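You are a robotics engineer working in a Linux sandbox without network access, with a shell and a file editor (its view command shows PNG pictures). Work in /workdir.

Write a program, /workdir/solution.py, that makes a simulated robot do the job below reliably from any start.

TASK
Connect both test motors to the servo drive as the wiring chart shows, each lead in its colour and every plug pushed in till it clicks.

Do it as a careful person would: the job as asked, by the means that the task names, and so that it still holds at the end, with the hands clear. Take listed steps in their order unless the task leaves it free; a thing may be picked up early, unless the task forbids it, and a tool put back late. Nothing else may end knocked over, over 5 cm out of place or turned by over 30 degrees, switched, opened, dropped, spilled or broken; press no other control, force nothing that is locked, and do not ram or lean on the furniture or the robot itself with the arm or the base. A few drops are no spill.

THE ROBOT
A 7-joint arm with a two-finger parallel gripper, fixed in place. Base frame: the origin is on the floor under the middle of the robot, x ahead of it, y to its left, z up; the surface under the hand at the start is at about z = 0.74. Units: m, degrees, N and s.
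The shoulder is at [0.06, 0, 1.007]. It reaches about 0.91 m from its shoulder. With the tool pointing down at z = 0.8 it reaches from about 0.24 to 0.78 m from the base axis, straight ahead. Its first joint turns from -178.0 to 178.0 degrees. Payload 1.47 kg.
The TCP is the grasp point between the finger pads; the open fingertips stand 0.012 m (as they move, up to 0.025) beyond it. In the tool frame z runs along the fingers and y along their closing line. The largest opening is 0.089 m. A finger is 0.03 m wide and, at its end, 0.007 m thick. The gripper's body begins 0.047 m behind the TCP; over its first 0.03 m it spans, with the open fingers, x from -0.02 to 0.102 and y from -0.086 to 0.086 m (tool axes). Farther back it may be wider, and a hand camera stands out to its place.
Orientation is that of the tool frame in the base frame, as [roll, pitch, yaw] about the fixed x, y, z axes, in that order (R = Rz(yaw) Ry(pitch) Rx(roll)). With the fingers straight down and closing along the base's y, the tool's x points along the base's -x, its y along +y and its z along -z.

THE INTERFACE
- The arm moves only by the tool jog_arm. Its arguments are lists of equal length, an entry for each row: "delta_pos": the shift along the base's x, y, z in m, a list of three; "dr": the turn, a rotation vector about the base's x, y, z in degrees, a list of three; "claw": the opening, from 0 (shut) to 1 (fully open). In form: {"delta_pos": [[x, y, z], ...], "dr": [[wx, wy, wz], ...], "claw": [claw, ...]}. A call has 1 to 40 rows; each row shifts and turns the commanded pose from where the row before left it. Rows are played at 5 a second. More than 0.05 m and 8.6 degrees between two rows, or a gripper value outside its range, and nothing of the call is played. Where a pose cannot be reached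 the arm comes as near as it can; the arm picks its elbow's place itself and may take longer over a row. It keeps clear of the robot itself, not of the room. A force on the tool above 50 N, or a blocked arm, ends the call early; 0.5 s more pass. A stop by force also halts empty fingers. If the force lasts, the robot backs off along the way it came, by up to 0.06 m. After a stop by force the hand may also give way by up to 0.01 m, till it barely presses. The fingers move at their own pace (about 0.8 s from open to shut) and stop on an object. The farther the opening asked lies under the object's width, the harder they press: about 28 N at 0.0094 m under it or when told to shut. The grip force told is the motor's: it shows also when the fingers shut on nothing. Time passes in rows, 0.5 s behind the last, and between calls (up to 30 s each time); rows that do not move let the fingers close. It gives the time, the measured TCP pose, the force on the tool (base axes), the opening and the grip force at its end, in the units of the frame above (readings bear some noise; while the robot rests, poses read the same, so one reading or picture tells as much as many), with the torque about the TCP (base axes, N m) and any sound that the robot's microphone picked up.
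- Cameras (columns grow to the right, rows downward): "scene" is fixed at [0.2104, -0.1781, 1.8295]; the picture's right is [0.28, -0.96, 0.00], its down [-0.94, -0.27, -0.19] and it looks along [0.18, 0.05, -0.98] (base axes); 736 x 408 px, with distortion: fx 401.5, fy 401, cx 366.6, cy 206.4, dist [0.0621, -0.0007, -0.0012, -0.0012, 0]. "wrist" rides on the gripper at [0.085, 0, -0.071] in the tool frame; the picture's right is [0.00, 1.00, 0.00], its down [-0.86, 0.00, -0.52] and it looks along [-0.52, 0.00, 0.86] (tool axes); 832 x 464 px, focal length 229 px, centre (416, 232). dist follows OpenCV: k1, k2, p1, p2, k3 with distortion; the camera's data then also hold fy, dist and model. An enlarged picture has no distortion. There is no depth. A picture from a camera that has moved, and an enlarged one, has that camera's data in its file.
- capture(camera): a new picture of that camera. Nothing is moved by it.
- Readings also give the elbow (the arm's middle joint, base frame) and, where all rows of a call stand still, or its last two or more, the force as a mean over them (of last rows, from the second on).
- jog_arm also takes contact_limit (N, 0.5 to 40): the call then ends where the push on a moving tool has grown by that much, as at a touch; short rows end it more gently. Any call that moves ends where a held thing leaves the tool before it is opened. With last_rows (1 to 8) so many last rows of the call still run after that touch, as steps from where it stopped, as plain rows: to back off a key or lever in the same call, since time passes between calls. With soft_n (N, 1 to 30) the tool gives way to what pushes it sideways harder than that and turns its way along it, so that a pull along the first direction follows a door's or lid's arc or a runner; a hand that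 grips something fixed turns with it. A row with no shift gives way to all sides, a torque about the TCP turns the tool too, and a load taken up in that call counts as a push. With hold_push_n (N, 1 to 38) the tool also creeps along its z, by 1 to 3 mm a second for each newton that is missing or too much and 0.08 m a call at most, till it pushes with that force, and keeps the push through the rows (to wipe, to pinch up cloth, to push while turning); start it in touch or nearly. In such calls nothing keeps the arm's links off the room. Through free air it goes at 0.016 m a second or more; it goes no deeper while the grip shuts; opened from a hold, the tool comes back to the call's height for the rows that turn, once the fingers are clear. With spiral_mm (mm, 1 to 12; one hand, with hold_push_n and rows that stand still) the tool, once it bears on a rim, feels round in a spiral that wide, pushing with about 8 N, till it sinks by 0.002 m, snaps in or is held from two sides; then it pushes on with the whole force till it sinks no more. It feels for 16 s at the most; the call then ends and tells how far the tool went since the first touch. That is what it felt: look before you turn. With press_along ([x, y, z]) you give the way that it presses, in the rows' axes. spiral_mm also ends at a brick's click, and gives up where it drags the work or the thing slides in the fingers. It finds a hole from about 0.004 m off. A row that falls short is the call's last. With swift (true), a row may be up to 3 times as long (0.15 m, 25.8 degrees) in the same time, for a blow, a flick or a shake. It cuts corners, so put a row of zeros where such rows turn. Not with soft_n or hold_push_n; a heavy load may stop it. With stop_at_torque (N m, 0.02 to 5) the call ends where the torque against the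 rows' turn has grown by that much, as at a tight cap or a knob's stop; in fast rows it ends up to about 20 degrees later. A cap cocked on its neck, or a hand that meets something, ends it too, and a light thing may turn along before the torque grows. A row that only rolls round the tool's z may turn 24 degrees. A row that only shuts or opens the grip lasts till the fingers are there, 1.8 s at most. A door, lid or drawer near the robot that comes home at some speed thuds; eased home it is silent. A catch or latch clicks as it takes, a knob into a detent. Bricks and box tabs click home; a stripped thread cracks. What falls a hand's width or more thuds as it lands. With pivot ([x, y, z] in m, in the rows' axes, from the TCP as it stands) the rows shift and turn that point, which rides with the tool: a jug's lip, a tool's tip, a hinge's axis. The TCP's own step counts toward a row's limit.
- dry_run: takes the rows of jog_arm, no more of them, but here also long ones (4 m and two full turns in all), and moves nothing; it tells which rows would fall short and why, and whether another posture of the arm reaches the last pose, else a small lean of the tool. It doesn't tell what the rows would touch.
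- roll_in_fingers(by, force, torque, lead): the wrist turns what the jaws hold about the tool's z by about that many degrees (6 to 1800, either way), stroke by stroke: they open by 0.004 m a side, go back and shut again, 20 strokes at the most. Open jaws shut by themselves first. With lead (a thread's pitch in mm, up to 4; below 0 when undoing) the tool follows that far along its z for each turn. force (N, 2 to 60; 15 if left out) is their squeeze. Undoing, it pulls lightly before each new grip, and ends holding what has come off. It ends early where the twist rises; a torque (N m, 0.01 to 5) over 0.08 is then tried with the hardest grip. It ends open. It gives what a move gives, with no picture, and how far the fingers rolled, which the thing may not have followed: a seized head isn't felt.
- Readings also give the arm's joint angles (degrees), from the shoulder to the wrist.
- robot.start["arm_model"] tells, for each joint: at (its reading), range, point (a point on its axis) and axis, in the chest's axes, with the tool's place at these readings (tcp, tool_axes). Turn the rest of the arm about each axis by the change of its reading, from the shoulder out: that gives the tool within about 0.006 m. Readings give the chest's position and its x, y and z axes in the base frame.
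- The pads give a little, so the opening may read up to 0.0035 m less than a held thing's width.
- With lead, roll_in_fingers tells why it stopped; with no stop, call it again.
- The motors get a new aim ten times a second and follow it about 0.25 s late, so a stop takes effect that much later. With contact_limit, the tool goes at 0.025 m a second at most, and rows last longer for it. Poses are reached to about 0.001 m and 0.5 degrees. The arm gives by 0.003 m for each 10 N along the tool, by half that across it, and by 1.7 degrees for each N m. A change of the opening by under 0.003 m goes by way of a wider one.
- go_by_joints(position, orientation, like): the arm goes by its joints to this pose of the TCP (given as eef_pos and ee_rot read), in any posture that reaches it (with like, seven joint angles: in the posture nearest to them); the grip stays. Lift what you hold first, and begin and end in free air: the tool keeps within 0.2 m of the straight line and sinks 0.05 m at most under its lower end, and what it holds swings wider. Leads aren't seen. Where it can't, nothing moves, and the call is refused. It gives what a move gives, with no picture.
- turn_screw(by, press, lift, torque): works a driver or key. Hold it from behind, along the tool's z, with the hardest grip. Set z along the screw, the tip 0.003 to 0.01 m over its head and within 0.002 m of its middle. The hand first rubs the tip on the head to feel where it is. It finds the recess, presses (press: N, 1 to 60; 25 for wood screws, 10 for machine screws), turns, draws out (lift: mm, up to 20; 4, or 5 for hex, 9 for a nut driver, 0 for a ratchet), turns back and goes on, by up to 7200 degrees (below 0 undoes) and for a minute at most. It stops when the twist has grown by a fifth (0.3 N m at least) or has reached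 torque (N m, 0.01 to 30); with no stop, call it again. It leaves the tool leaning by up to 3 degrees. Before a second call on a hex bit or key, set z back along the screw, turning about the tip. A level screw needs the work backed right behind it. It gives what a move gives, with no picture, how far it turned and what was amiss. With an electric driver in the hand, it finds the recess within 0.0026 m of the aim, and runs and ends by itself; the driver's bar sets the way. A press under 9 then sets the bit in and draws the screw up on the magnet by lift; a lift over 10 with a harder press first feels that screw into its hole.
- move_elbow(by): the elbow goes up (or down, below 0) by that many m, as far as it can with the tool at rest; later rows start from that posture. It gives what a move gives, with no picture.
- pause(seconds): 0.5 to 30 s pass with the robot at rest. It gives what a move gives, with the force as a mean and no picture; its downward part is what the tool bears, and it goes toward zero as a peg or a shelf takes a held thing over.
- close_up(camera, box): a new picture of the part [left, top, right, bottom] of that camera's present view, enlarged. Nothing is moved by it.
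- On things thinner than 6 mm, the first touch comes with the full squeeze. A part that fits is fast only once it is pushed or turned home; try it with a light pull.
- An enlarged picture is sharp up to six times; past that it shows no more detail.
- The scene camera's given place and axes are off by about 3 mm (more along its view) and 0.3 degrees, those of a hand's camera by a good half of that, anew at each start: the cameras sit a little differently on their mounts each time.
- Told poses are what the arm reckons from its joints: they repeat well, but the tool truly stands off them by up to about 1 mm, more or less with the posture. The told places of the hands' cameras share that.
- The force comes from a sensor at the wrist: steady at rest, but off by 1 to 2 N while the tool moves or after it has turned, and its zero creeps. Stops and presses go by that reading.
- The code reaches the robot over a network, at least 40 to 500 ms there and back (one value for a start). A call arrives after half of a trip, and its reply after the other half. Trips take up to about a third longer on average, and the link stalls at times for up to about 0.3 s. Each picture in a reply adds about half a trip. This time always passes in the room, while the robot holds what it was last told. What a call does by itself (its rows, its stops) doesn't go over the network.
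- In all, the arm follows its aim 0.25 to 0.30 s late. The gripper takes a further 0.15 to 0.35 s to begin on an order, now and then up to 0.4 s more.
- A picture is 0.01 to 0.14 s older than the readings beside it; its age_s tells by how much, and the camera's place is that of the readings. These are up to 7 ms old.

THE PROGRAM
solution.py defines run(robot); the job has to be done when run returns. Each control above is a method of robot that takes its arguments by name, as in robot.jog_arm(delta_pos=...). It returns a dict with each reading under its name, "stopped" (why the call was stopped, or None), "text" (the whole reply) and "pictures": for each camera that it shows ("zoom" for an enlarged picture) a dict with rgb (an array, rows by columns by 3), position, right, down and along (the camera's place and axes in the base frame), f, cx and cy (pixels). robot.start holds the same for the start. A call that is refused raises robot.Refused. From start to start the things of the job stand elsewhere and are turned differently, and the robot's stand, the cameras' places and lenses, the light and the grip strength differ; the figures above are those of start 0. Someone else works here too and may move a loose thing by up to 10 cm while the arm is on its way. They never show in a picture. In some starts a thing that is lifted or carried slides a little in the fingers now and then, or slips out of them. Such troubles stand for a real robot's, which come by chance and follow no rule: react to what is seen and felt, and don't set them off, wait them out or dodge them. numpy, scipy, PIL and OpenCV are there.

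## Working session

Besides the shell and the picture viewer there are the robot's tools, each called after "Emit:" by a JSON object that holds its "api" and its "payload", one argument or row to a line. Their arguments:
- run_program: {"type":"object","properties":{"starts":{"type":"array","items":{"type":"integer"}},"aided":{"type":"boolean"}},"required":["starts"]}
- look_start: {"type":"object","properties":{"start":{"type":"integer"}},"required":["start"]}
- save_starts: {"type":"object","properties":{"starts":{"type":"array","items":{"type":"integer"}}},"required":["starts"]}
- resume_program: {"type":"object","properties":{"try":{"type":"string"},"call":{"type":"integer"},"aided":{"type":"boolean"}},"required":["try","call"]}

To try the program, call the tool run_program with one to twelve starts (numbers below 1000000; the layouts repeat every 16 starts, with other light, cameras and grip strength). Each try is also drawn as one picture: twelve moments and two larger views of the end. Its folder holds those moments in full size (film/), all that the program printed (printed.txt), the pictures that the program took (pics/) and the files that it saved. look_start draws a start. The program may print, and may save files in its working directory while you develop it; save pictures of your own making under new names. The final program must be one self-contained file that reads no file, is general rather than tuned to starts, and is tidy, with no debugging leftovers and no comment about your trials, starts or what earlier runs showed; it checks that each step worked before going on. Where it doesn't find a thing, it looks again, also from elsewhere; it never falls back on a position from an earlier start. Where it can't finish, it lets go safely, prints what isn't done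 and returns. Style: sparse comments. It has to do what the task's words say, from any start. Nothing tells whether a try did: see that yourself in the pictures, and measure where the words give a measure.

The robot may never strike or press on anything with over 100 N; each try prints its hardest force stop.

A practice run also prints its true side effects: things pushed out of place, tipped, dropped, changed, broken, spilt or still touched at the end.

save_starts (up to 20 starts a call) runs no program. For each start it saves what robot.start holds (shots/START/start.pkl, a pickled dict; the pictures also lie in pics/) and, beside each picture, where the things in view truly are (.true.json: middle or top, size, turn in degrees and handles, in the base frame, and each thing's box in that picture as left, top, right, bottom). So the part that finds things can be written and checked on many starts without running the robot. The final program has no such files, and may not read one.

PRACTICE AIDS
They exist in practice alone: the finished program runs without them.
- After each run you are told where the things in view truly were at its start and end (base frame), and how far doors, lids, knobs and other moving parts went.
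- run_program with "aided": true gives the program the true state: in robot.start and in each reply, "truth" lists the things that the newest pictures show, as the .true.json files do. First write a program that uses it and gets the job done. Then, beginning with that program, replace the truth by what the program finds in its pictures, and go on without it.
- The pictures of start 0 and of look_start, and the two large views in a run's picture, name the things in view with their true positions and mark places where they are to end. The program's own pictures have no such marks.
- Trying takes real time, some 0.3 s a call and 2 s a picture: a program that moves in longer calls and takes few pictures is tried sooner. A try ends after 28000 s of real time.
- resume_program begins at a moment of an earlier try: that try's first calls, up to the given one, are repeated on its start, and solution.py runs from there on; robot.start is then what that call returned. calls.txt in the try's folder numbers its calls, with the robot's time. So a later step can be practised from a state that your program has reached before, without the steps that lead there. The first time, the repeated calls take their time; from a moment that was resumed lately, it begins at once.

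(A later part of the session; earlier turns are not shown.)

View /workdir/v/a.png

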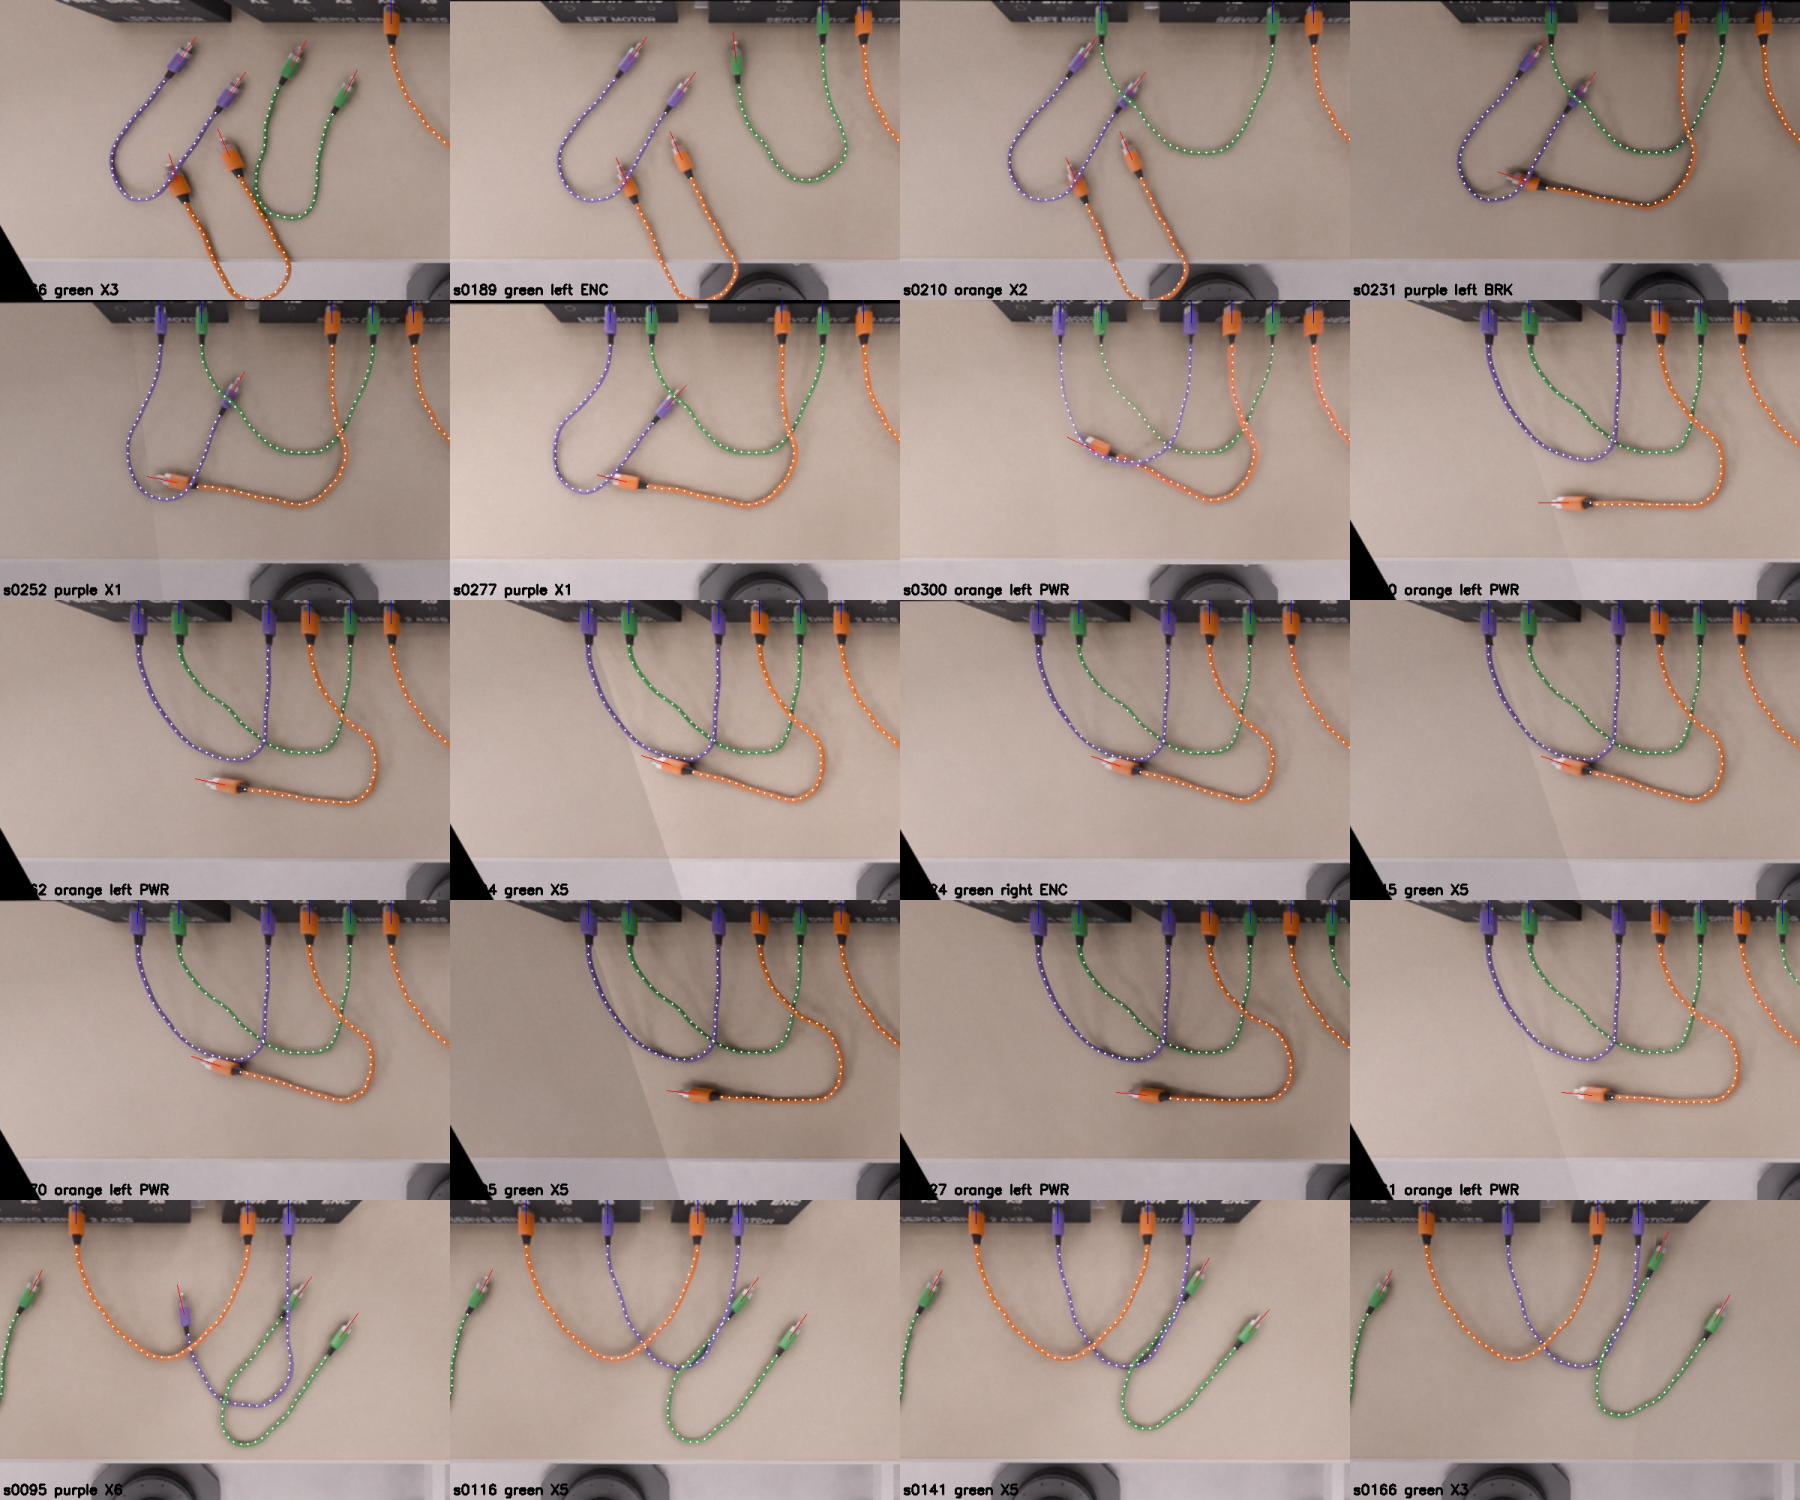

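```bash
cd /workdir && wc -l src/*.py && cat src/00_head.py src/20_arm.py
```

```text
   81 src/00_head.py
  128 src/10_view.py
  177 src/20_arm.py
  125 src/30_rig.py
  103 src/40_plug.py
  188 src/50_survey.py
  239 src/60_plan.py
  446 src/70_job.py
   10 src/90_run.py
 1497 total
"""Wires two test motors to a servo drive as the chart behind them shows.

Once the rig is found, all places are in the bench frame: its origin is on the
floor under the middle of the drive's front, x points into the sockets, y to
the left and z up.
"""
import itertools
from collections import Counter
from dataclasses import dataclass
from functools import cache, cached_property

import cv2
import numpy as np
from scipy import ndimage, optimize, sparse
from scipy.sparse.csgraph import dijkstra
from scipy.spatial.distance import cdist, pdist
from scipy.spatial.transform import Rotation

TABLE = 0.74
UP = np.array([0.0, 0.0, 1.0])
SHOULDER = np.array([0.06, 0.0, 1.007])
REACH = 0.712
FULL_OPENING = 0.089
FINGERTIP = 0.025
CARRY_Z = TABLE + 0.085
CLEAR_Z = TABLE + 0.15

# log(R/G) and log(B/G), measured from the bench top's.
HUES = {"orange": (0.44, -0.56), "purple": (0.08, 0.55), "green": (-0.57, -0.32)}
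BODY_RADIUS = {"orange": 0.0085, "purple": 0.0065, "green": 0.0065}
CABLE_RADIUS = {"orange": 0.003, "purple": 0.0024, "green": 0.0024}
STIFFNESS = {"orange": 0.7, "purple": 0.33, "green": 0.33}  # in units of a plug's friction on the bench
CABLE_LENGTH = 0.377
LINK = 0.005
JOINTS = 17
# Stations along a plug, from its middle.
BOOT_END, BODY_REAR, COLLAR, BODY_FRONT, PIN_TIP = -0.028, -0.016, 0.0094, 0.0175, 0.028
GRIP_STATIONS = (-0.006, -0.003, -0.01, -0.014)
PINCH_OPENING = 0.014
SOCKET_HEIGHT = 0.042
RING_RADII = (0.00375, 0.00515)
TERMINALS = ["left PWR", "left BRK", "left ENC", "X1", "X2", "X3", "X4", "X5", "X6",
             "right PWR", "right BRK", "right ENC"]
DRIVE = range(3, 9)


class Trouble(Exception):
    """A step that did not work."""


def unit(v):
    return np.asarray(v, float) / np.linalg.norm(v)


def wrap(degrees):
    return (degrees + 180.0) % 360.0 - 180.0


def bearing(v):
    return float(np.degrees(np.arctan2(v[1], v[0])))


def facing_rig(heading):
    """Of the two ways to set the fingers along a line, the one that keeps the camera away from the rig."""
    return heading if abs(heading) <= 100 else wrap(heading + 180)


def frame(heading, rise=0.0):
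    """Columns: forward, left and up of something that points this way."""
    h, r = np.radians(heading), np.radians(rise)
    ch, sh, cr, sr = np.cos(h), np.sin(h), np.cos(r), np.sin(r)
    return np.array([[ch * cr, -sh, -ch * sr], [sh * cr, ch, -sh * sr], [sr, 0.0, cr]])


def sample(image, pixels):
    pixels = np.asarray(pixels, np.float32)
    rows = pixels.reshape(len(pixels), -1, 2)
    parts = [cv2.remap(image, rows[i:i + 30000], None, cv2.INTER_LINEAR) for i in range(0, len(rows), 30000)]
    return np.concatenate(parts).reshape(pixels.shape[:-1])


# ---------------------------------------------------------------- the arm

TOOL_IN_HAND = np.diag([-1.0, 1.0, -1.0])
CAMERA = np.array([-0.085, 0.0, 0.071])
SIGHT = unit(np.array([0.015, 0.0, -0.02]) - CAMERA)  # toward a held plug


class Arm:
    """Moves and looks in the bench frame. A hand frame is forward, left, up, with the camera behind."""

    def __init__(self, robot):
        self.robot = robot
        self.turn, self.origin = np.eye(3), np.zeros(3)
        self.camera_shift = np.zeros(3)
        self.reading = robot.start
        self.sounds = ""
        self.opening = min(self.width, FULL_OPENING)
        self.aim, self.aim_hand = self.position, self.hand

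    @property
    def position(self):
        return self.turn.T @ (np.array(self.reading["eef_pos"]) - self.origin)

    @property
    def hand(self):
        tool = Rotation.from_euler("xyz", self.reading["ee_rot"], degrees=True).as_matrix()
        return self.turn.T @ tool @ TOOL_IN_HAND

    @property
    def width(self):
        return self.reading["grip_width"]

    @property
    def force(self):
        return self.turn.T @ np.array(self.reading["contact_force"])

    @property
    def shoulder(self):
        return self.turn.T @ (SHOULDER - self.origin)

    @property
    def side(self):
        """1 if the wrist is wound for work on the left, -1 for the right."""
        return 1 if self.reading["joint angles"][6] < 0 else -1

    def rebase(self, origin, heading):
        turn, origin = frame(heading), np.array([origin[0], origin[1], 0.0])
        self.aim, self.aim_hand = turn.T @ (self.aim - origin), turn.T @ self.aim_hand
        self.origin, self.turn = self.origin + self.turn @ origin, self.turn @ turn

    def _rows(self, poses, step, turn_step):
        shifts, turns = [], []
        position, hand = self.aim, self.aim_hand
        for goal, goal_hand in poses:
            shift = self.turn @ (np.asarray(goal) - position)
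            turn = self.turn @ Rotation.from_matrix(goal_hand @ hand.T).as_rotvec(degrees=True)
            count = int(max(np.linalg.norm(shift) / step, np.linalg.norm(turn) / turn_step)) + 1
            shifts += [(shift / count).tolist()] * count
            turns += [(turn / count).tolist()] * count
            position, hand = np.asarray(goal), goal_hand
        return shifts, turns

    def can_follow(self, poses):
        shifts, turns = self._rows(poses, 0.3, 45.0)
        reply = self.robot.dry_run(delta_pos=shifts, dr=turns, claw=[self.opening / FULL_OPENING] * len(shifts))
        return "fall short" not in reply["text"]

    def move(self, goal=None, hand=None, opening=None, step=0.04, limit=None, free=True):
        """A straight move, ended by a push of limit newtons. True if it ran to its end."""
        goal = self.aim if goal is None else np.array(goal, float)
        hand = self.aim_hand if hand is None else hand
        if opening is not None:
            self.opening = opening
        shifts, turns = self._rows([(goal, hand)], step, 8.0)
        guard = {} if limit is None else {"contact_limit": limit}
        for i in range(0, len(shifts), 40):
            rows = shifts[i:i + 40]
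            self.reading = self.robot.jog_arm(delta_pos=rows, dr=turns[i:i + 40],
                                              claw=[self.opening / FULL_OPENING] * len(rows), **guard)
            self.sounds += "".join(line for line in self.reading["text"].splitlines() if line.startswith("heard"))
            if "out of reach" in self.reading["text"]:
                self.aim, self.aim_hand = self.position, self.hand
                return False
            if self.reading["stopped"]:
                way = (goal - self.aim) / max(np.linalg.norm(goal - self.aim), 1e-6)
                self.aim = self.aim + way * (way @ (self.position - self.aim))
                self.aim_hand = self.hand if np.linalg.norm(np.sum(turns, 0)) > 1.0 else hand
                return False
        self.aim, self.aim_hand = goal, hand
        if free:
            self._track()
        return True

    def _track(self):
        """Rows count from the commanded pose, which is never told: follow it by the readings in free air."""
        miss = self.position - self.aim
        twist = Rotation.from_matrix(self.hand @ self.aim_hand.T).as_rotvec()
        gain = 1.0 if np.linalg.norm(miss) > 0.002 or np.linalg.norm(twist) > 0.015 else 0.25
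        self.aim = self.aim + gain * miss
        self.aim_hand = Rotation.from_rotvec(gain * twist).as_matrix() @ self.aim_hand

    def grip(self, opening):
        self.move(opening=opening, free=False)

    def heard(self, *names):
        return any(name in self.sounds for name in names)

    def rise(self, z):
        if self.aim[2] < z - 0.002:
            self.move([*self.aim[:2], z], step=0.025)

    def wind(self, side, heading=0.0, afresh=False):
        """Winds the wrist for one side, with the elbow out to the other, where it spares the last joint."""
        joints = self.reading["joint angles"]
        if side == self.side and joints[1] > 10 and 15 < joints[2] * side < 130 and not afresh:
            return
        home = self.shoulder + 0.43 * frame(heading)[:, 0]
        self.rise(TABLE + 0.17)
        swing = wrap(heading - bearing(self.aim - self.shoulder))
        if np.linalg.norm(self.aim - home) > 0.03 and abs(swing) < 70:
            self.move(home, frame(swing) @ self.aim_hand)
        tool = self.turn @ frame(heading + 18 * side) @ TOOL_IN_HAND
        base = heading + bearing(self.turn[:, 0])
        try:
            self.reading = self.robot.go_by_joints(
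                position=(self.turn @ home + self.origin).tolist(),
                orientation=Rotation.from_matrix(tool).as_euler("xyz", degrees=True).tolist(),
                like=[base - 80 * side, 36, 95 * side, 115, -35 * side, 75, -172 * side])
        except self.robot.Refused as refusal:
            raise Trouble(f"the arm could not change its posture ({refusal})")
        self.aim, self.aim_hand = home, frame(heading + 18 * side)
        self._track()

    def look(self, centre=(416, 232), zoom=1.0):
        """A picture from the hand, enlarged about a pixel of the whole view."""
        half = np.array([416.0, 232.0]) / zoom
        centre = np.clip(centre, half, np.array([832, 464]) - half)
        box = np.round(np.r_[centre - half, centre + half]).astype(int).tolist()
        view = View(self.robot.close_up(camera="wrist", box=box)["pictures"]["zoom"], self.turn, self.origin)
        view.position = view.position + self.hand @ self.camera_shift
        return view

    def pixel_of(self, place):
        """Roughly where a place shows in the hand camera's whole view."""
        ray = self.hand.T @ (np.asarray(place) - self.position) - CAMERA
        depth = ray @ [0.517, 0, -0.856]
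        return np.array([416 + 229 * ray[1] / depth, 232 + 229 * (ray @ [0.856, 0, 0.517]) / depth])

    def look_at(self, place, zoom):
        return self.look(self.pixel_of(place), zoom)

    def calibrate(self):
        """Finds how the camera sits on its mount from the corners of the open fingertips."""
        self.camera_shift = np.zeros(3)
        view = self.look((416, 272), 3.0)
        ahead, left, up = self.hand.T
        corners, rays = [], []
        for side in (1, -1):
            corner = self.position - 0.0157 * ahead + side * (self.width / 2 + 0.007) * left - 0.0094 * up
            sheet = Sheet.spanning(corner, -side * left, up, (-0.008, 0.014), (-0.011, 0.02), 0.0001)
            flat = cv2.GaussianBlur(np.log(view.flatten(view.rgb.max(2), sheet) + 20), (0, 0), 2.0)
            drop_up, drop_in = (np.clip(-g, 0, None) for g in np.gradient(flat))
            score = np.sqrt(np.abs(cv2.blur(drop_up, (36, 1), anchor=(0, 0))[:-100, 10:-50]
                                   * cv2.blur(drop_in, (1, 80), anchor=(0, 0))[20:-80, :-60]))
            _, value, _, pixel = cv2.minMaxLoc(score)
            if value < 0.04:
                raise Trouble("the fingertips do not stand out in the picture")
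            corners.append(corner)
            rays.append(sheet.place(pixel) - view.position)
            log('corner', value, self.hand.T @ (sheet.place(pixel) - corner))  # DEV
        camera = meeting_point(corners, rays)
        if np.linalg.norm(np.cross(corners[0] - camera, unit(rays[0]))) > 0.001:
            raise Trouble("the fingertips were not made out")
        self.camera_shift = self.hand.T @ (camera - view.position)
        log('shift', self.camera_shift)  # DEV
```

```bash
cd /workdir && cat src/70_job.py src/90_run.py
```

```text
# ---------------------------------------------------------------- the job

def retry(step, variants):
    """Runs step with one variant after the other until it works."""
    for variant in variants[:-1]:
        try:
            return step(variant)
        except Trouble as trouble:
            print(f"Looking again: {trouble}.")
    return step(variants[-1])


class Job:
    def __init__(self, robot):
        self.robot, self.arm = robot, Arm(robot)
        self.wiring, self.sockets, self.leads = [], [], []
        self.seated, self.doubted = {}, set()
        self.setbacks, self.tried_holds = Counter(), []

    # ---- getting to know the rig

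    def prepare(self):
        arm = self.arm
        guess = bearing_of_leads([View(picture) for picture in self.robot.start["pictures"].values()])
        if guess is None:
            guess = bearing(arm.position - SHOULDER)
        arm.grip(FULL_OPENING)
        arm.rebase(*retry(self.find_rig, [guess + turn for turn in (0, -30, 30, -65, 65)]))
        self.wiring = retry(self.look_at_chart, [(0.0, 2.4), (0.08, 1.9), (-0.08, 1.9), (0.0, 3.0)])
        log('wiring', self.wiring)  # DEV
        try:
            retry(self.calibrate, [(-0.2, 0.0), (-0.22, 0.05), (-0.18, -0.05), (-0.25, 0.1)])
        except Trouble as trouble:
            print(f"Going by the camera's told place: {trouble}.")
        sockets = retry(self.look_at_sockets, [(0.32, 7), (0.38, 10), (0.4, 13)])
        middle = np.mean([sockets[k].mouth for k in DRIVE], 0) * [1, 1, 0]
        heading = sockets[DRIVE[0]].heading
        arm.rebase(middle, heading)
        self.sockets = [Socket((s.mouth - middle) @ frame(heading), s.heading - heading, s.wide) for s in sockets]
        log('mouths', np.array([s.mouth for s in self.sockets]))  # DEV

    def find_rig(self, guess):
        arm = self.arm
        arm.wind(arm.side, guess, afresh=True)
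        arm.move(SHOULDER + 0.38 * frame(guess)[:, 0] + 0.08 * UP, frame(guess, 18))
        _, middle, heading = first = find_front(arm.look(), guess)
        arm.move(middle - 0.16 * frame(heading)[:, 0] + 0.33 * UP, frame(heading, 14))
        return max(first, find_front(arm.look(), heading), key=lambda front: front[0])[1:]

    def look_at_chart(self, variant):
        y, zoom = variant
        self.arm.move([-0.11, y, TABLE + 0.42], frame(0, 30))
        return read_chart(self.arm.look_at([0.2, 0.0, TABLE + 0.14], zoom))

    def calibrate(self, place):
        self.arm.move([*place, CLEAR_Z - 0.03], frame(0))
        self.arm.calibrate()

    def look_at_front(self, y, zoom):
        arm = self.arm
        place = drawn_in([-0.03, y, CLEAR_Z - 0.025], arm.shoulder, 0.69)
        if bearing(place - arm.shoulder) * arm.side < -15:
            arm.wind(-arm.side)
        arm.move(place, frame(0), FULL_OPENING)
        return arm.look_at([0.0, y, TABLE + SOCKET_HEIGHT], zoom)

    def look_at_sockets(self, variant):
        span, stops = variant
        sockets = map_sockets([self.look_at_front(y, 2.0) for y in self.arm.side * np.linspace(span, -span, stops)])
        for colour, *terminals in self.wiring:
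            if any(sockets[k].wide != (colour == "orange") for k in terminals):
                raise Trouble(f"a socket for the {colour} plugs seems to be of another size")
        return sockets

    # ---- looking over the leads

    def plug_wanted_in(self, terminal):
        colour = next(wire[0] for wire in self.wiring if terminal in wire[1:])
        return Plug.seated_in(self.sockets[terminal], colour, terminal)

    def survey(self, y):
        arm = self.arm
        arm.rise(CLEAR_Z - 0.02)
        arm.wind(arm.side if (y - arm.shoulder[1]) * arm.side > -0.1 else -arm.side)
        arm.move(drawn_in([-0.125, y, TABLE + 0.36], arm.shoulder, 0.57), frame(0, -12), FULL_OPENING, step=0.045)
        columns = {min(arm.pixel_of([-0.1, -0.62, TABLE])[0] + 238, 416), max(arm.pixel_of([-0.1, 0.62, TABLE])[0] - 238, 416)}
        return Survey([arm.look((column, 0), 1.75) for column in sorted(columns)])

    def look_over(self, side):
        """Finds all the leads, from further places for as long as a cable is not followed in full."""
        best = {colour: (np.inf, []) for colour in HUES}
        for y in side * np.array([0.17, 0.03, 0.3, -0.15]):
            survey = self.survey(y)
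            if not best["orange"][1]:
                self.doubted |= {k for k in range(len(TERMINALS)) if survey.shows(self.plug_wanted_in(k)) != (k in self.seated)}
            for colour in HUES:
                if best[colour][0] > 0.5:
                    seated = [plug for plug in self.seated.values() if plug.colour == colour]
                    leads = survey.trace(colour, seated, [wire[1:] for wire in self.wiring if wire[0] == colour])
                    doubt = max((lead.doubt * (len(lead.seated) < 2) for lead in leads), default=np.inf)
                    best[colour] = min(best[colour], (doubt, leads), key=lambda found: found[0])
            self.leads = [lead for _, leads in best.values() for lead in leads]
            dev_survey(self, survey)  # DEV
            if all(doubt <= 0.5 for doubt, _ in best.values()):
                break

    def inspect(self, terminals):
        """Looks closely at these sockets. Gives the plugs that stick in one without having clicked home."""
        slack = []
        for first in sorted({k - k % 3 for k in terminals}, reverse=self.arm.side < 0):
            view = self.look_at_front(self.sockets[first + 1].mouth[1], 3.2)
            for terminal in range(first, first + 3):
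                home = self.plug_wanted_in(terminal)
                plug, score = fit_plug([view], lambda v: Plug(home.colour, home.centre + home.axes @ [v[0], v[1], 0],
                                                              home.heading + v[2], 0.0, terminal),
                                       (0.001, 0.001, 2.0), [(-gap, 0, 0) for gap in np.arange(0, 0.011, 0.002)])
                gap = (home.centre - plug.centre) @ home.axes[:, 0]
                log('   inspect', TERMINALS[terminal], gap, score, terminal in self.seated)  # DEV
                if score < 0.3 or gap > 0.0035:
                    self.seated.pop(terminal, None)
                if score >= 0.3 and terminal not in self.seated:
                    slack.append(plug)
        return slack

    # ---- taking a plug

    def wind_for(self, poses):
        """Winds the wrist to the side that leaves it most play at these (place, heading) poses, above all at the first."""
        arm = self.arm

        def play(side):
            spare = [side * (bearing(place - arm.shoulder) - heading)
                     + np.interp(np.linalg.norm((place - arm.shoulder)[:2]), (0.45, 0.6, 0.72), (42, 28, 0))
                     for place, heading in poses]
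            return min(spare) if spare[0] > 5 else spare[0] - 360

        arm.wind(arm.side if play(arm.side) >= min(15, play(-arm.side)) else -arm.side)
        if poses[0][1] * arm.side < -50:
            arm.rise(CLEAR_Z + 0.02)
            arm.move(hand=frame(-50 * arm.side))

    def look_down_on(self, place, heading, opening):
        """A close picture from straight above."""
        arm = self.arm
        above, heading = np.r_[place[:2], CLEAR_Z], np.clip(heading, -100, 100)
        tilt = 0.0
        while tilt < 30 and lean_needed(above + 0.085 * frame(heading)[:, 0], arm.shoulder) > tilt:
            tilt += 5.0
        hand = frame(heading, tilt)
        goal = above - (hand @ CAMERA) * [1, 1, 0]
        while lean_needed(goal, arm.shoulder) > 0.6 * tilt:
            goal = goal - 0.005 * frame(bearing(goal - arm.shoulder))[:, 0]
        arm.move(goal, hand, opening)
        return arm.look_at(place, 3.0)

    def hover(self, place, heading):
        """Brings the fingers over the place."""
        arm, above = self.arm, np.r_[place[:2], CARRY_Z + 0.01]
        hand = leaning_hand(above, heading, arm.shoulder)
        arm.move(np.r_[place[:2], CLEAR_Z - 0.01], hand)
        if not hand_is_clear(above, hand, arm.opening, []):
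            above[2] = CLEAR_Z - 0.02
        if not arm.move(above, hand):
            raise Trouble("the hand could not get above it")

    def examine(self, plug):
        """The plug's exact pose, and what lies around it as seen from above."""
        middle = plug.at(GRIP_STATIONS[0])
        top = self.look_down_on(middle, plug.heading, 2 * plug.radius + 0.008)
        self.hover(middle, plug.heading)
        starts = [(a, b, 0, 0, 0) for a in (-0.008, -0.004, 0, 0.004, 0.008) for b in (-0.008, -0.004, 0, 0.004, 0.008)]
        exact, score = fit_plug([top, self.arm.look_at(middle, 3.0)],
                                lambda v: Plug(plug.colour, plug.centre + v[:3], plug.heading + v[3], v[4]),
                                (0.002, 0.002, 0.002, 5.0, 4.0), starts)
        dev_truth(self, 'examine', exact, score)  # DEV
        if score < 0.2:
            raise Trouble("it is no longer where it was seen")
        points = [other.outline() for lead in self.leads for other in lead.ends if other is not plug]
        for colour in HUES:
            seen = top.places_of(colour, exact.centre[2])
            if colour == plug.colour:
                local = (seen - exact.centre) @ frame(exact.heading)
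                seen = seen[(np.abs(local[:, 1]) > plug.radius + 0.0025) | (np.abs(local[:, 0]) > 0.045)]
            points.append(seen)
        return exact, np.vstack(points)

    def grip_pose(self, plug, socket, obstacles, leeway):
        """The hand's pose for gripping the plug, or None if the fingers would overlap things by more than leeway."""
        shoulder, opening, best = self.arm.shoulder, 2 * plug.radius + 0.008, (-leeway, None)
        # The plug must be level at the socket, so a pitch that the hand needs there is taken on now.
        pitch = max(pitch_of(leaning_hand(place + 0.02 * UP, heading, shoulder)) for place, heading in
                    ((plug.centre, plug.heading), (socket.mouth - [0.016, 0, 0], socket.heading)))
        for rank, station in enumerate(GRIP_STATIONS):
            middle = plug.at(station + 0.0003 * pitch)
            hand = leaning_hand(middle + 0.02 * UP, plug.heading, shoulder, pitch)
            lowest = TABLE + 0.0008 + FINGERTIP * hand[2, 2] + np.abs(hand[2, :2]) @ [0.015, opening / 2 + 0.007]
            position = middle + max(FINGERTIP - 0.007, (lowest - middle[2]) / hand[2, 2]) * hand[:, 2]
            room = room_for_fingers(middle, plug.heading, opening, obstacles)
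            log('   room', station, room, hand_is_clear(position, hand, opening, self.seated.values()), hand[2])  # DEV
            worth = min(room, 0.002) - 0.0001 * rank
            if worth > best[0] and abs(hand[2, 1]) < 0.09 and hand_is_clear(position, hand, opening, self.seated.values()):
                best = (worth, (position, hand))
        return best[1]

    def pick(self, plug, position, hand):
        """Grips the plug. Gives its pose in the hand."""
        arm = self.arm
        arm.move(np.r_[position[:2], arm.aim[2]], hand)
        arm.move(position, step=0.005, limit=6.0, free=False)
        if arm.position[2] - position[2] > plug.radius - 0.002:
            raise Trouble("the fingers met something on their way down")
        arm.grip(0.0)
        if abs(arm.width + 0.0005 - 2 * plug.radius) > 0.002:
            raise Trouble(f"the fingers closed to {arm.width * 1000:.1f} mm")
        held = plug.moved(arm.hand.T, -arm.hand.T @ arm.position)
        return Plug(plug.colour, held.centre * [1, 0, 1], 0.0, held.rise)

    def check_grip(self, plug):
        if self.arm.width < 2 * plug.radius - 0.004:
            raise Trouble("it slipped out of the fingers")

    def lift(self, plug, obstacles):
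        """Lifts a gripped plug, having first drawn its nose out from under whatever lies across it."""
        arm, axes = self.arm, frame(plug.heading)
        along, aside, _ = ((obstacles - plug.centre) @ axes).T
        across = along[(along > 0) & (along < PIN_TIP + 0.008) & (np.abs(aside) < plug.radius + 0.002)]
        if len(across) > 5:
            log('   back out', len(across), across.min())  # DEV
            arm.move(arm.aim + 0.002 * UP, free=False)
            arm.move(arm.aim - (PIN_TIP + 0.015 - across.min()) * axes[:, 0], step=0.005, limit=5.0, free=False)
        arm.move(np.r_[arm.aim[:2], CARRY_Z], step=0.005, limit=7.0)
        self.check_grip(plug)

    def let_go(self):
        """Opens the fingers, low over the bench if they hold something, and rises."""
        arm = self.arm
        if arm.opening == 0.0 and arm.width > 0.002:
            arm.move(np.r_[min(arm.aim[0], -0.06), arm.aim[1], TABLE + FINGERTIP + 0.003],
                     step=0.005, limit=6.0, free=False)
        if arm.opening == 0.0:
            arm.grip(arm.width + 0.01)
        # A bent cable sticks between fingers that stand close, so they open as far as they may on the way up.
        for opening, z in ((0.03, CARRY_Z - 0.03), (0.05, CARRY_Z + 0.01), (FULL_OPENING, TABLE + 0.23)):
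            if opening > arm.opening and hand_is_clear(arm.aim, arm.aim_hand, opening, self.seated.values()):
                arm.grip(opening)
            self.withdraw(z)

    def withdraw(self, z):
        """Rises, and gives way to a cable that has caught on a finger until it drops off."""
        arm = self.arm
        for _ in range(6):
            if arm.aim[2] > z - 0.002 or arm.move(np.r_[arm.aim[:2], z], step=0.005, limit=3.5):
                return
            log('   snag', arm.force)  # DEV
            way = unit(arm.force * [1, 1, 0] + [0.5, 0, 0])
            for shift in (0.025 * way - 0.015 * UP, 0.025 * way, 0.025 * way * [0, 1, 0]):
                goal = np.maximum(arm.aim + shift, [-1, -1, TABLE + FINGERTIP + 0.02])
                if hand_is_clear(goal, arm.aim_hand, arm.opening, self.seated.values()):
                    arm.move(goal, step=0.01, free=False)
                    break

    def lay_down(self, lead, end, held):
        """Puts the plug on a free place, pointing at the rig as nearly as the wrist allows."""
        arm = self.arm
        rest = plan_rest(lead, end, self.leads, arm.position, arm.shoulder)
        arm.rise(CARRY_Z)
        for share in (0.0, 0.35, 0.7, 1.0):
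            hand = frame(share * bearing(arm.hand[:, 0]), np.clip(-held.rise, -5, 15))
            above = np.r_[(rest.centre - hand @ held.centre)[:2], CARRY_Z]
            if arm.can_follow([(above, hand), (above - 0.06 * UP, hand)]):
                arm.move(above, hand, step=0.01, limit=10.0)
                break
        self.let_go()

    def pull_free(self, lead, end):
        """Draws a buried or hemmed-in plug into the open by its cable."""
        arm, colour = self.arm, lead.ends[end].colour
        place, heading, shift, turn = plan_pull(lead, end, self.leads, arm.shoulder, self.tried_holds)
        self.tried_holds.append(place)
        arm.rise(CLEAR_Z)
        self.wind_for([(place, heading), (place + shift, heading + turn)])
        top = self.look_down_on(place, heading, PINCH_OPENING)
        local = (top.places_of(colour, place[2]) - place) @ frame(heading)
        local = local[(np.abs(local[:, 0]) < 0.016) & (np.abs(local[:, 1]) < 0.016)]
        if len(local) < 60:
            raise Trouble("its cable is no longer where it was seen")
        slope, offset = np.polyfit(local[:, 0], local[:, 1], 1)
        place, heading = place + offset * frame(heading)[:, 1], heading + np.degrees(np.arctan(slope))
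        foreign = np.vstack([top.places_of(other, place[2]) for other in HUES if other != colour])
        log('   pinch', offset, slope, room_for_fingers(place, heading, PINCH_OPENING, foreign))  # DEV
        if room_for_fingers(place, heading, PINCH_OPENING, foreign) < -0.004:
            raise Trouble("another cable lies too close to its own")
        self.hover(place, heading)
        arm.move(np.r_[place[:2], TABLE + FINGERTIP + 0.0005], step=0.005, limit=6.0, free=False)
        arm.grip(0.0)
        if not 0.002 < arm.width < 0.012:
            raise Trouble(f"the fingers closed to {arm.width * 1000:.1f} mm on its cable")
        arm.move(arm.aim + 0.006 * UP, step=0.005, free=False)
        arm.move(arm.aim + shift, frame(turn) @ arm.aim_hand, step=0.005, limit=5.0, free=False)

    # ---- plugging in

    def pose_at(self, socket, held, gap):
        """The hand's pose that holds the pin's tip this far in front of the socket."""
        hand = leaning_hand(socket.mouth + [-0.016, 0, 0.02], socket.heading, self.arm.shoulder, -held.rise)
        return socket.mouth - gap * frame(socket.heading)[:, 0] - hand @ held.at(PIN_TIP), hand

    def look_in_hand(self, held):
        """The plug's pose between the fingers as it is now."""
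        arm = self.arm
        self.check_grip(held)
        view = arm.look((416, 295), 3.4)
        position, hand = arm.position, arm.hand

        def pose_of(v):
            centre = held.centre + v[0] * np.cross(SIGHT, [0, 1, 0]) + v[1] * SIGHT + [0, v[3], 0]
            return Plug(held.colour, centre, 0.0, held.rise + v[2]).moved(hand, position)

        starts = [(a, 0, tilt, 0) for a in np.arange(-0.01, 0.0101, 0.002) for tilt in (-20, -10, 0, 10, 20)]
        plug, score = fit_plug([view], pose_of, (0.001, 0.002, 3.0, 0.0005), starts, np.array([0, 0.025, 0.002, 0]),
                               arm.width - 0.0005)
        dev_truth(self, 'inhand', plug, score)  # DEV
        log('   held moved', (plug.moved(hand.T, -hand.T @ position).centre - held.centre), held.rise, plug.moved(hand.T, -hand.T @ position).rise)  # DEV
        if score < 0.5:
            raise Trouble("it does not lie properly between the fingers")
        return plug.moved(hand.T, -hand.T @ position)

    def push_home(self, socket, held):
        """Pushes the pin in. Gives whether it clicked, and how deep it seems to have gone."""
        arm, inward = self.arm, frame(socket.heading)[:, 0]
        position, hand = self.pose_at(socket, held, 0.004)
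        arm.move(position, hand, step=0.005)
        self.heed_sounds()
        arm.move(position + 0.022 * inward, step=0.002, limit=18.0, free=False)
        depth = (arm.position + arm.hand @ held.at(PIN_TIP) - socket.mouth) @ inward
        if depth > 0.004 and not arm.heard("snap", "click"):
            arm.move(arm.aim + 0.015 * inward, step=0.001, limit=28.0, free=False)
        log('   depth', depth, arm.force, arm.sounds)  # DEV
        return depth > 0.004 and arm.heard("snap", "click"), depth

    def insert(self, terminal, held):
        """Plugs in what the hand holds in front of the socket, and lets go of it."""
        arm, socket, felt = self.arm, self.sockets[terminal], None
        for nudge in (0.0, 0.0, 0.002, -0.002):
            held = self.look_in_hand(held)
            if felt is not None:
                # The picture leaves the distance along the line of sight open; the touch on the housing tells it.
                held.centre = held.centre + SIGHT * np.clip((felt - held.at(PIN_TIP)[0]) / SIGHT[0], -0.007, 0.007)
            if abs(held.rise) > 28 or not hand_is_clear(*self.pose_at(socket, held, BODY_FRONT - PIN_TIP), arm.width, []):
                raise Trouble("it has shifted too far in the fingers")
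            clicked, depth = self.push_home(Socket(socket.mouth + nudge * UP, socket.heading, socket.wide), held)
            if clicked:
                self.seated[terminal] = self.plug_wanted_in(terminal)
                arm.move(arm.position + 0.0005 * frame(socket.heading)[:, 0], free=False)
                arm.grip(2 * held.radius + 0.01)
                arm.move(arm.aim + [-0.003, 0, 0.07], step=0.02)
                return
            felt = held.at(PIN_TIP)[0] - depth if depth < 0.004 else None
            arm.move(*self.pose_at(socket, held, 0.012), step=0.005)
        raise Trouble("it did not go in as it was held")

    def carry(self, socket, held):
        arm = self.arm
        position, hand = self.pose_at(socket, held, 0.012)
        above = np.r_[position[:2], CARRY_Z]
        if not arm.can_follow([(above, hand), (position, hand), self.pose_at(socket, held, -0.015)]):
            raise Trouble("the wrist cannot turn it to the socket in one go")
        if not (arm.move(above, hand, step=0.01, limit=10.0) and arm.move(position, step=0.005, limit=10.0)):
            raise Trouble("it was held back on the way to the socket")

    def work_on(self, lead, end):
        plug, socket, setbacks = lead.ends[end], self.sockets[lead.goals[end]], self.setbacks[lead.goals[end]]
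        self.wind_for([(plug.centre, plug.heading), (socket.mouth - [0.03, 0, 0], socket.heading)])
        try:
            plug, obstacles = self.examine(plug)
            pose = self.grip_pose(plug, socket, obstacles, 0.007 if setbacks % 3 == 2 else 0.0015)
        except Trouble:
            if setbacks % 2 == 0:
                raise
            pose = None
        if pose is None or setbacks % 4 == 3:
            self.pull_free(lead, end)
            raise Trouble("it had to be drawn into the open first")
        held = self.pick(plug, *pose)
        try:
            self.lift(plug, obstacles)
            self.carry(socket, held)
            self.insert(lead.goals[end], held)
        except Trouble:
            if self.arm.width > 0.002:
                self.lay_down(lead, end, held)
            raise

    def seat_again(self, plug):
        """Takes a plug that sticks loosely in its socket, draws it back and pushes it home."""
        socket = self.sockets[plug.terminal]
        self.wind_for([(plug.centre, socket.heading)])
        position = plug.at(GRIP_STATIONS[0]) + 0.018 * UP
        self.arm.move(np.r_[position[:2], CLEAR_Z - 0.025], frame(socket.heading), 2 * plug.radius + 0.008)
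        held = self.pick(plug, position, frame(socket.heading))
        self.arm.move(*self.pose_at(socket, held, 0.012), step=0.003)
        self.insert(plug.terminal, held)

    def heed_sounds(self):
        if self.arm.heard("pop"):
            self.doubted |= set(self.seated)
        self.arm.sounds = ""

    def next_step(self):
        """The terminal to attend to and what to do there; None if all twelve were seen to be home."""
        side = self.arm.side
        for attempt in range(3):
            self.heed_sounds()
            if len(self.seated) < len(TERMINALS):
                self.look_over(side)
            else:
                self.doubted |= set(self.seated)
            count = len(self.seated)
            slack, self.doubted = self.inspect(self.doubted), set()
            if slack:
                return slack[0].terminal, lambda: self.seat_again(slack[0])
            if len(self.seated) == len(TERMINALS):
                return None
            if len(self.seated) == count and any(plug.terminal is None for lead in self.leads for plug in lead.ends):
                lead, end = choose_plug(self.leads, self.sockets, self.arm.shoulder, side, self.setbacks)
                if lead.ends[end].centre[1] * side > -0.12 or attempt:
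                    log('WORK', lead.ends[end].colour, TERMINALS[lead.goals[end]], lead.ends[end].centre, lead.ends[end].heading)  # DEV
                    return lead.goals[end], lambda: self.work_on(lead, end)
            side = -side
        raise Trouble("the remaining plugs are nowhere to be seen")

    def connect_all(self):
        for _ in range(40):
            step = self.next_step()
            if step is None:
                return
            terminal, action = step
            try:
                action()
            except Trouble as trouble:
                print(f"The plug for {TERMINALS[terminal]}: {trouble}.")
                log('TROUBLE', trouble)  # DEV
                self.setbacks[terminal] += 1
                self.let_go()


def run(robot):
    job = Job(robot)
    try:
        job.prepare()
        job.connect_all()
    except Trouble as trouble:
        print(f"Stopping: {trouble}.")
    job.let_go()
    missing = [name for k, name in enumerate(TERMINALS) if k not in job.seated]
    print(f"Not plugged in: {', '.join(missing)}." if missing else "All twelve plugs have clicked in as the chart shows.")
```

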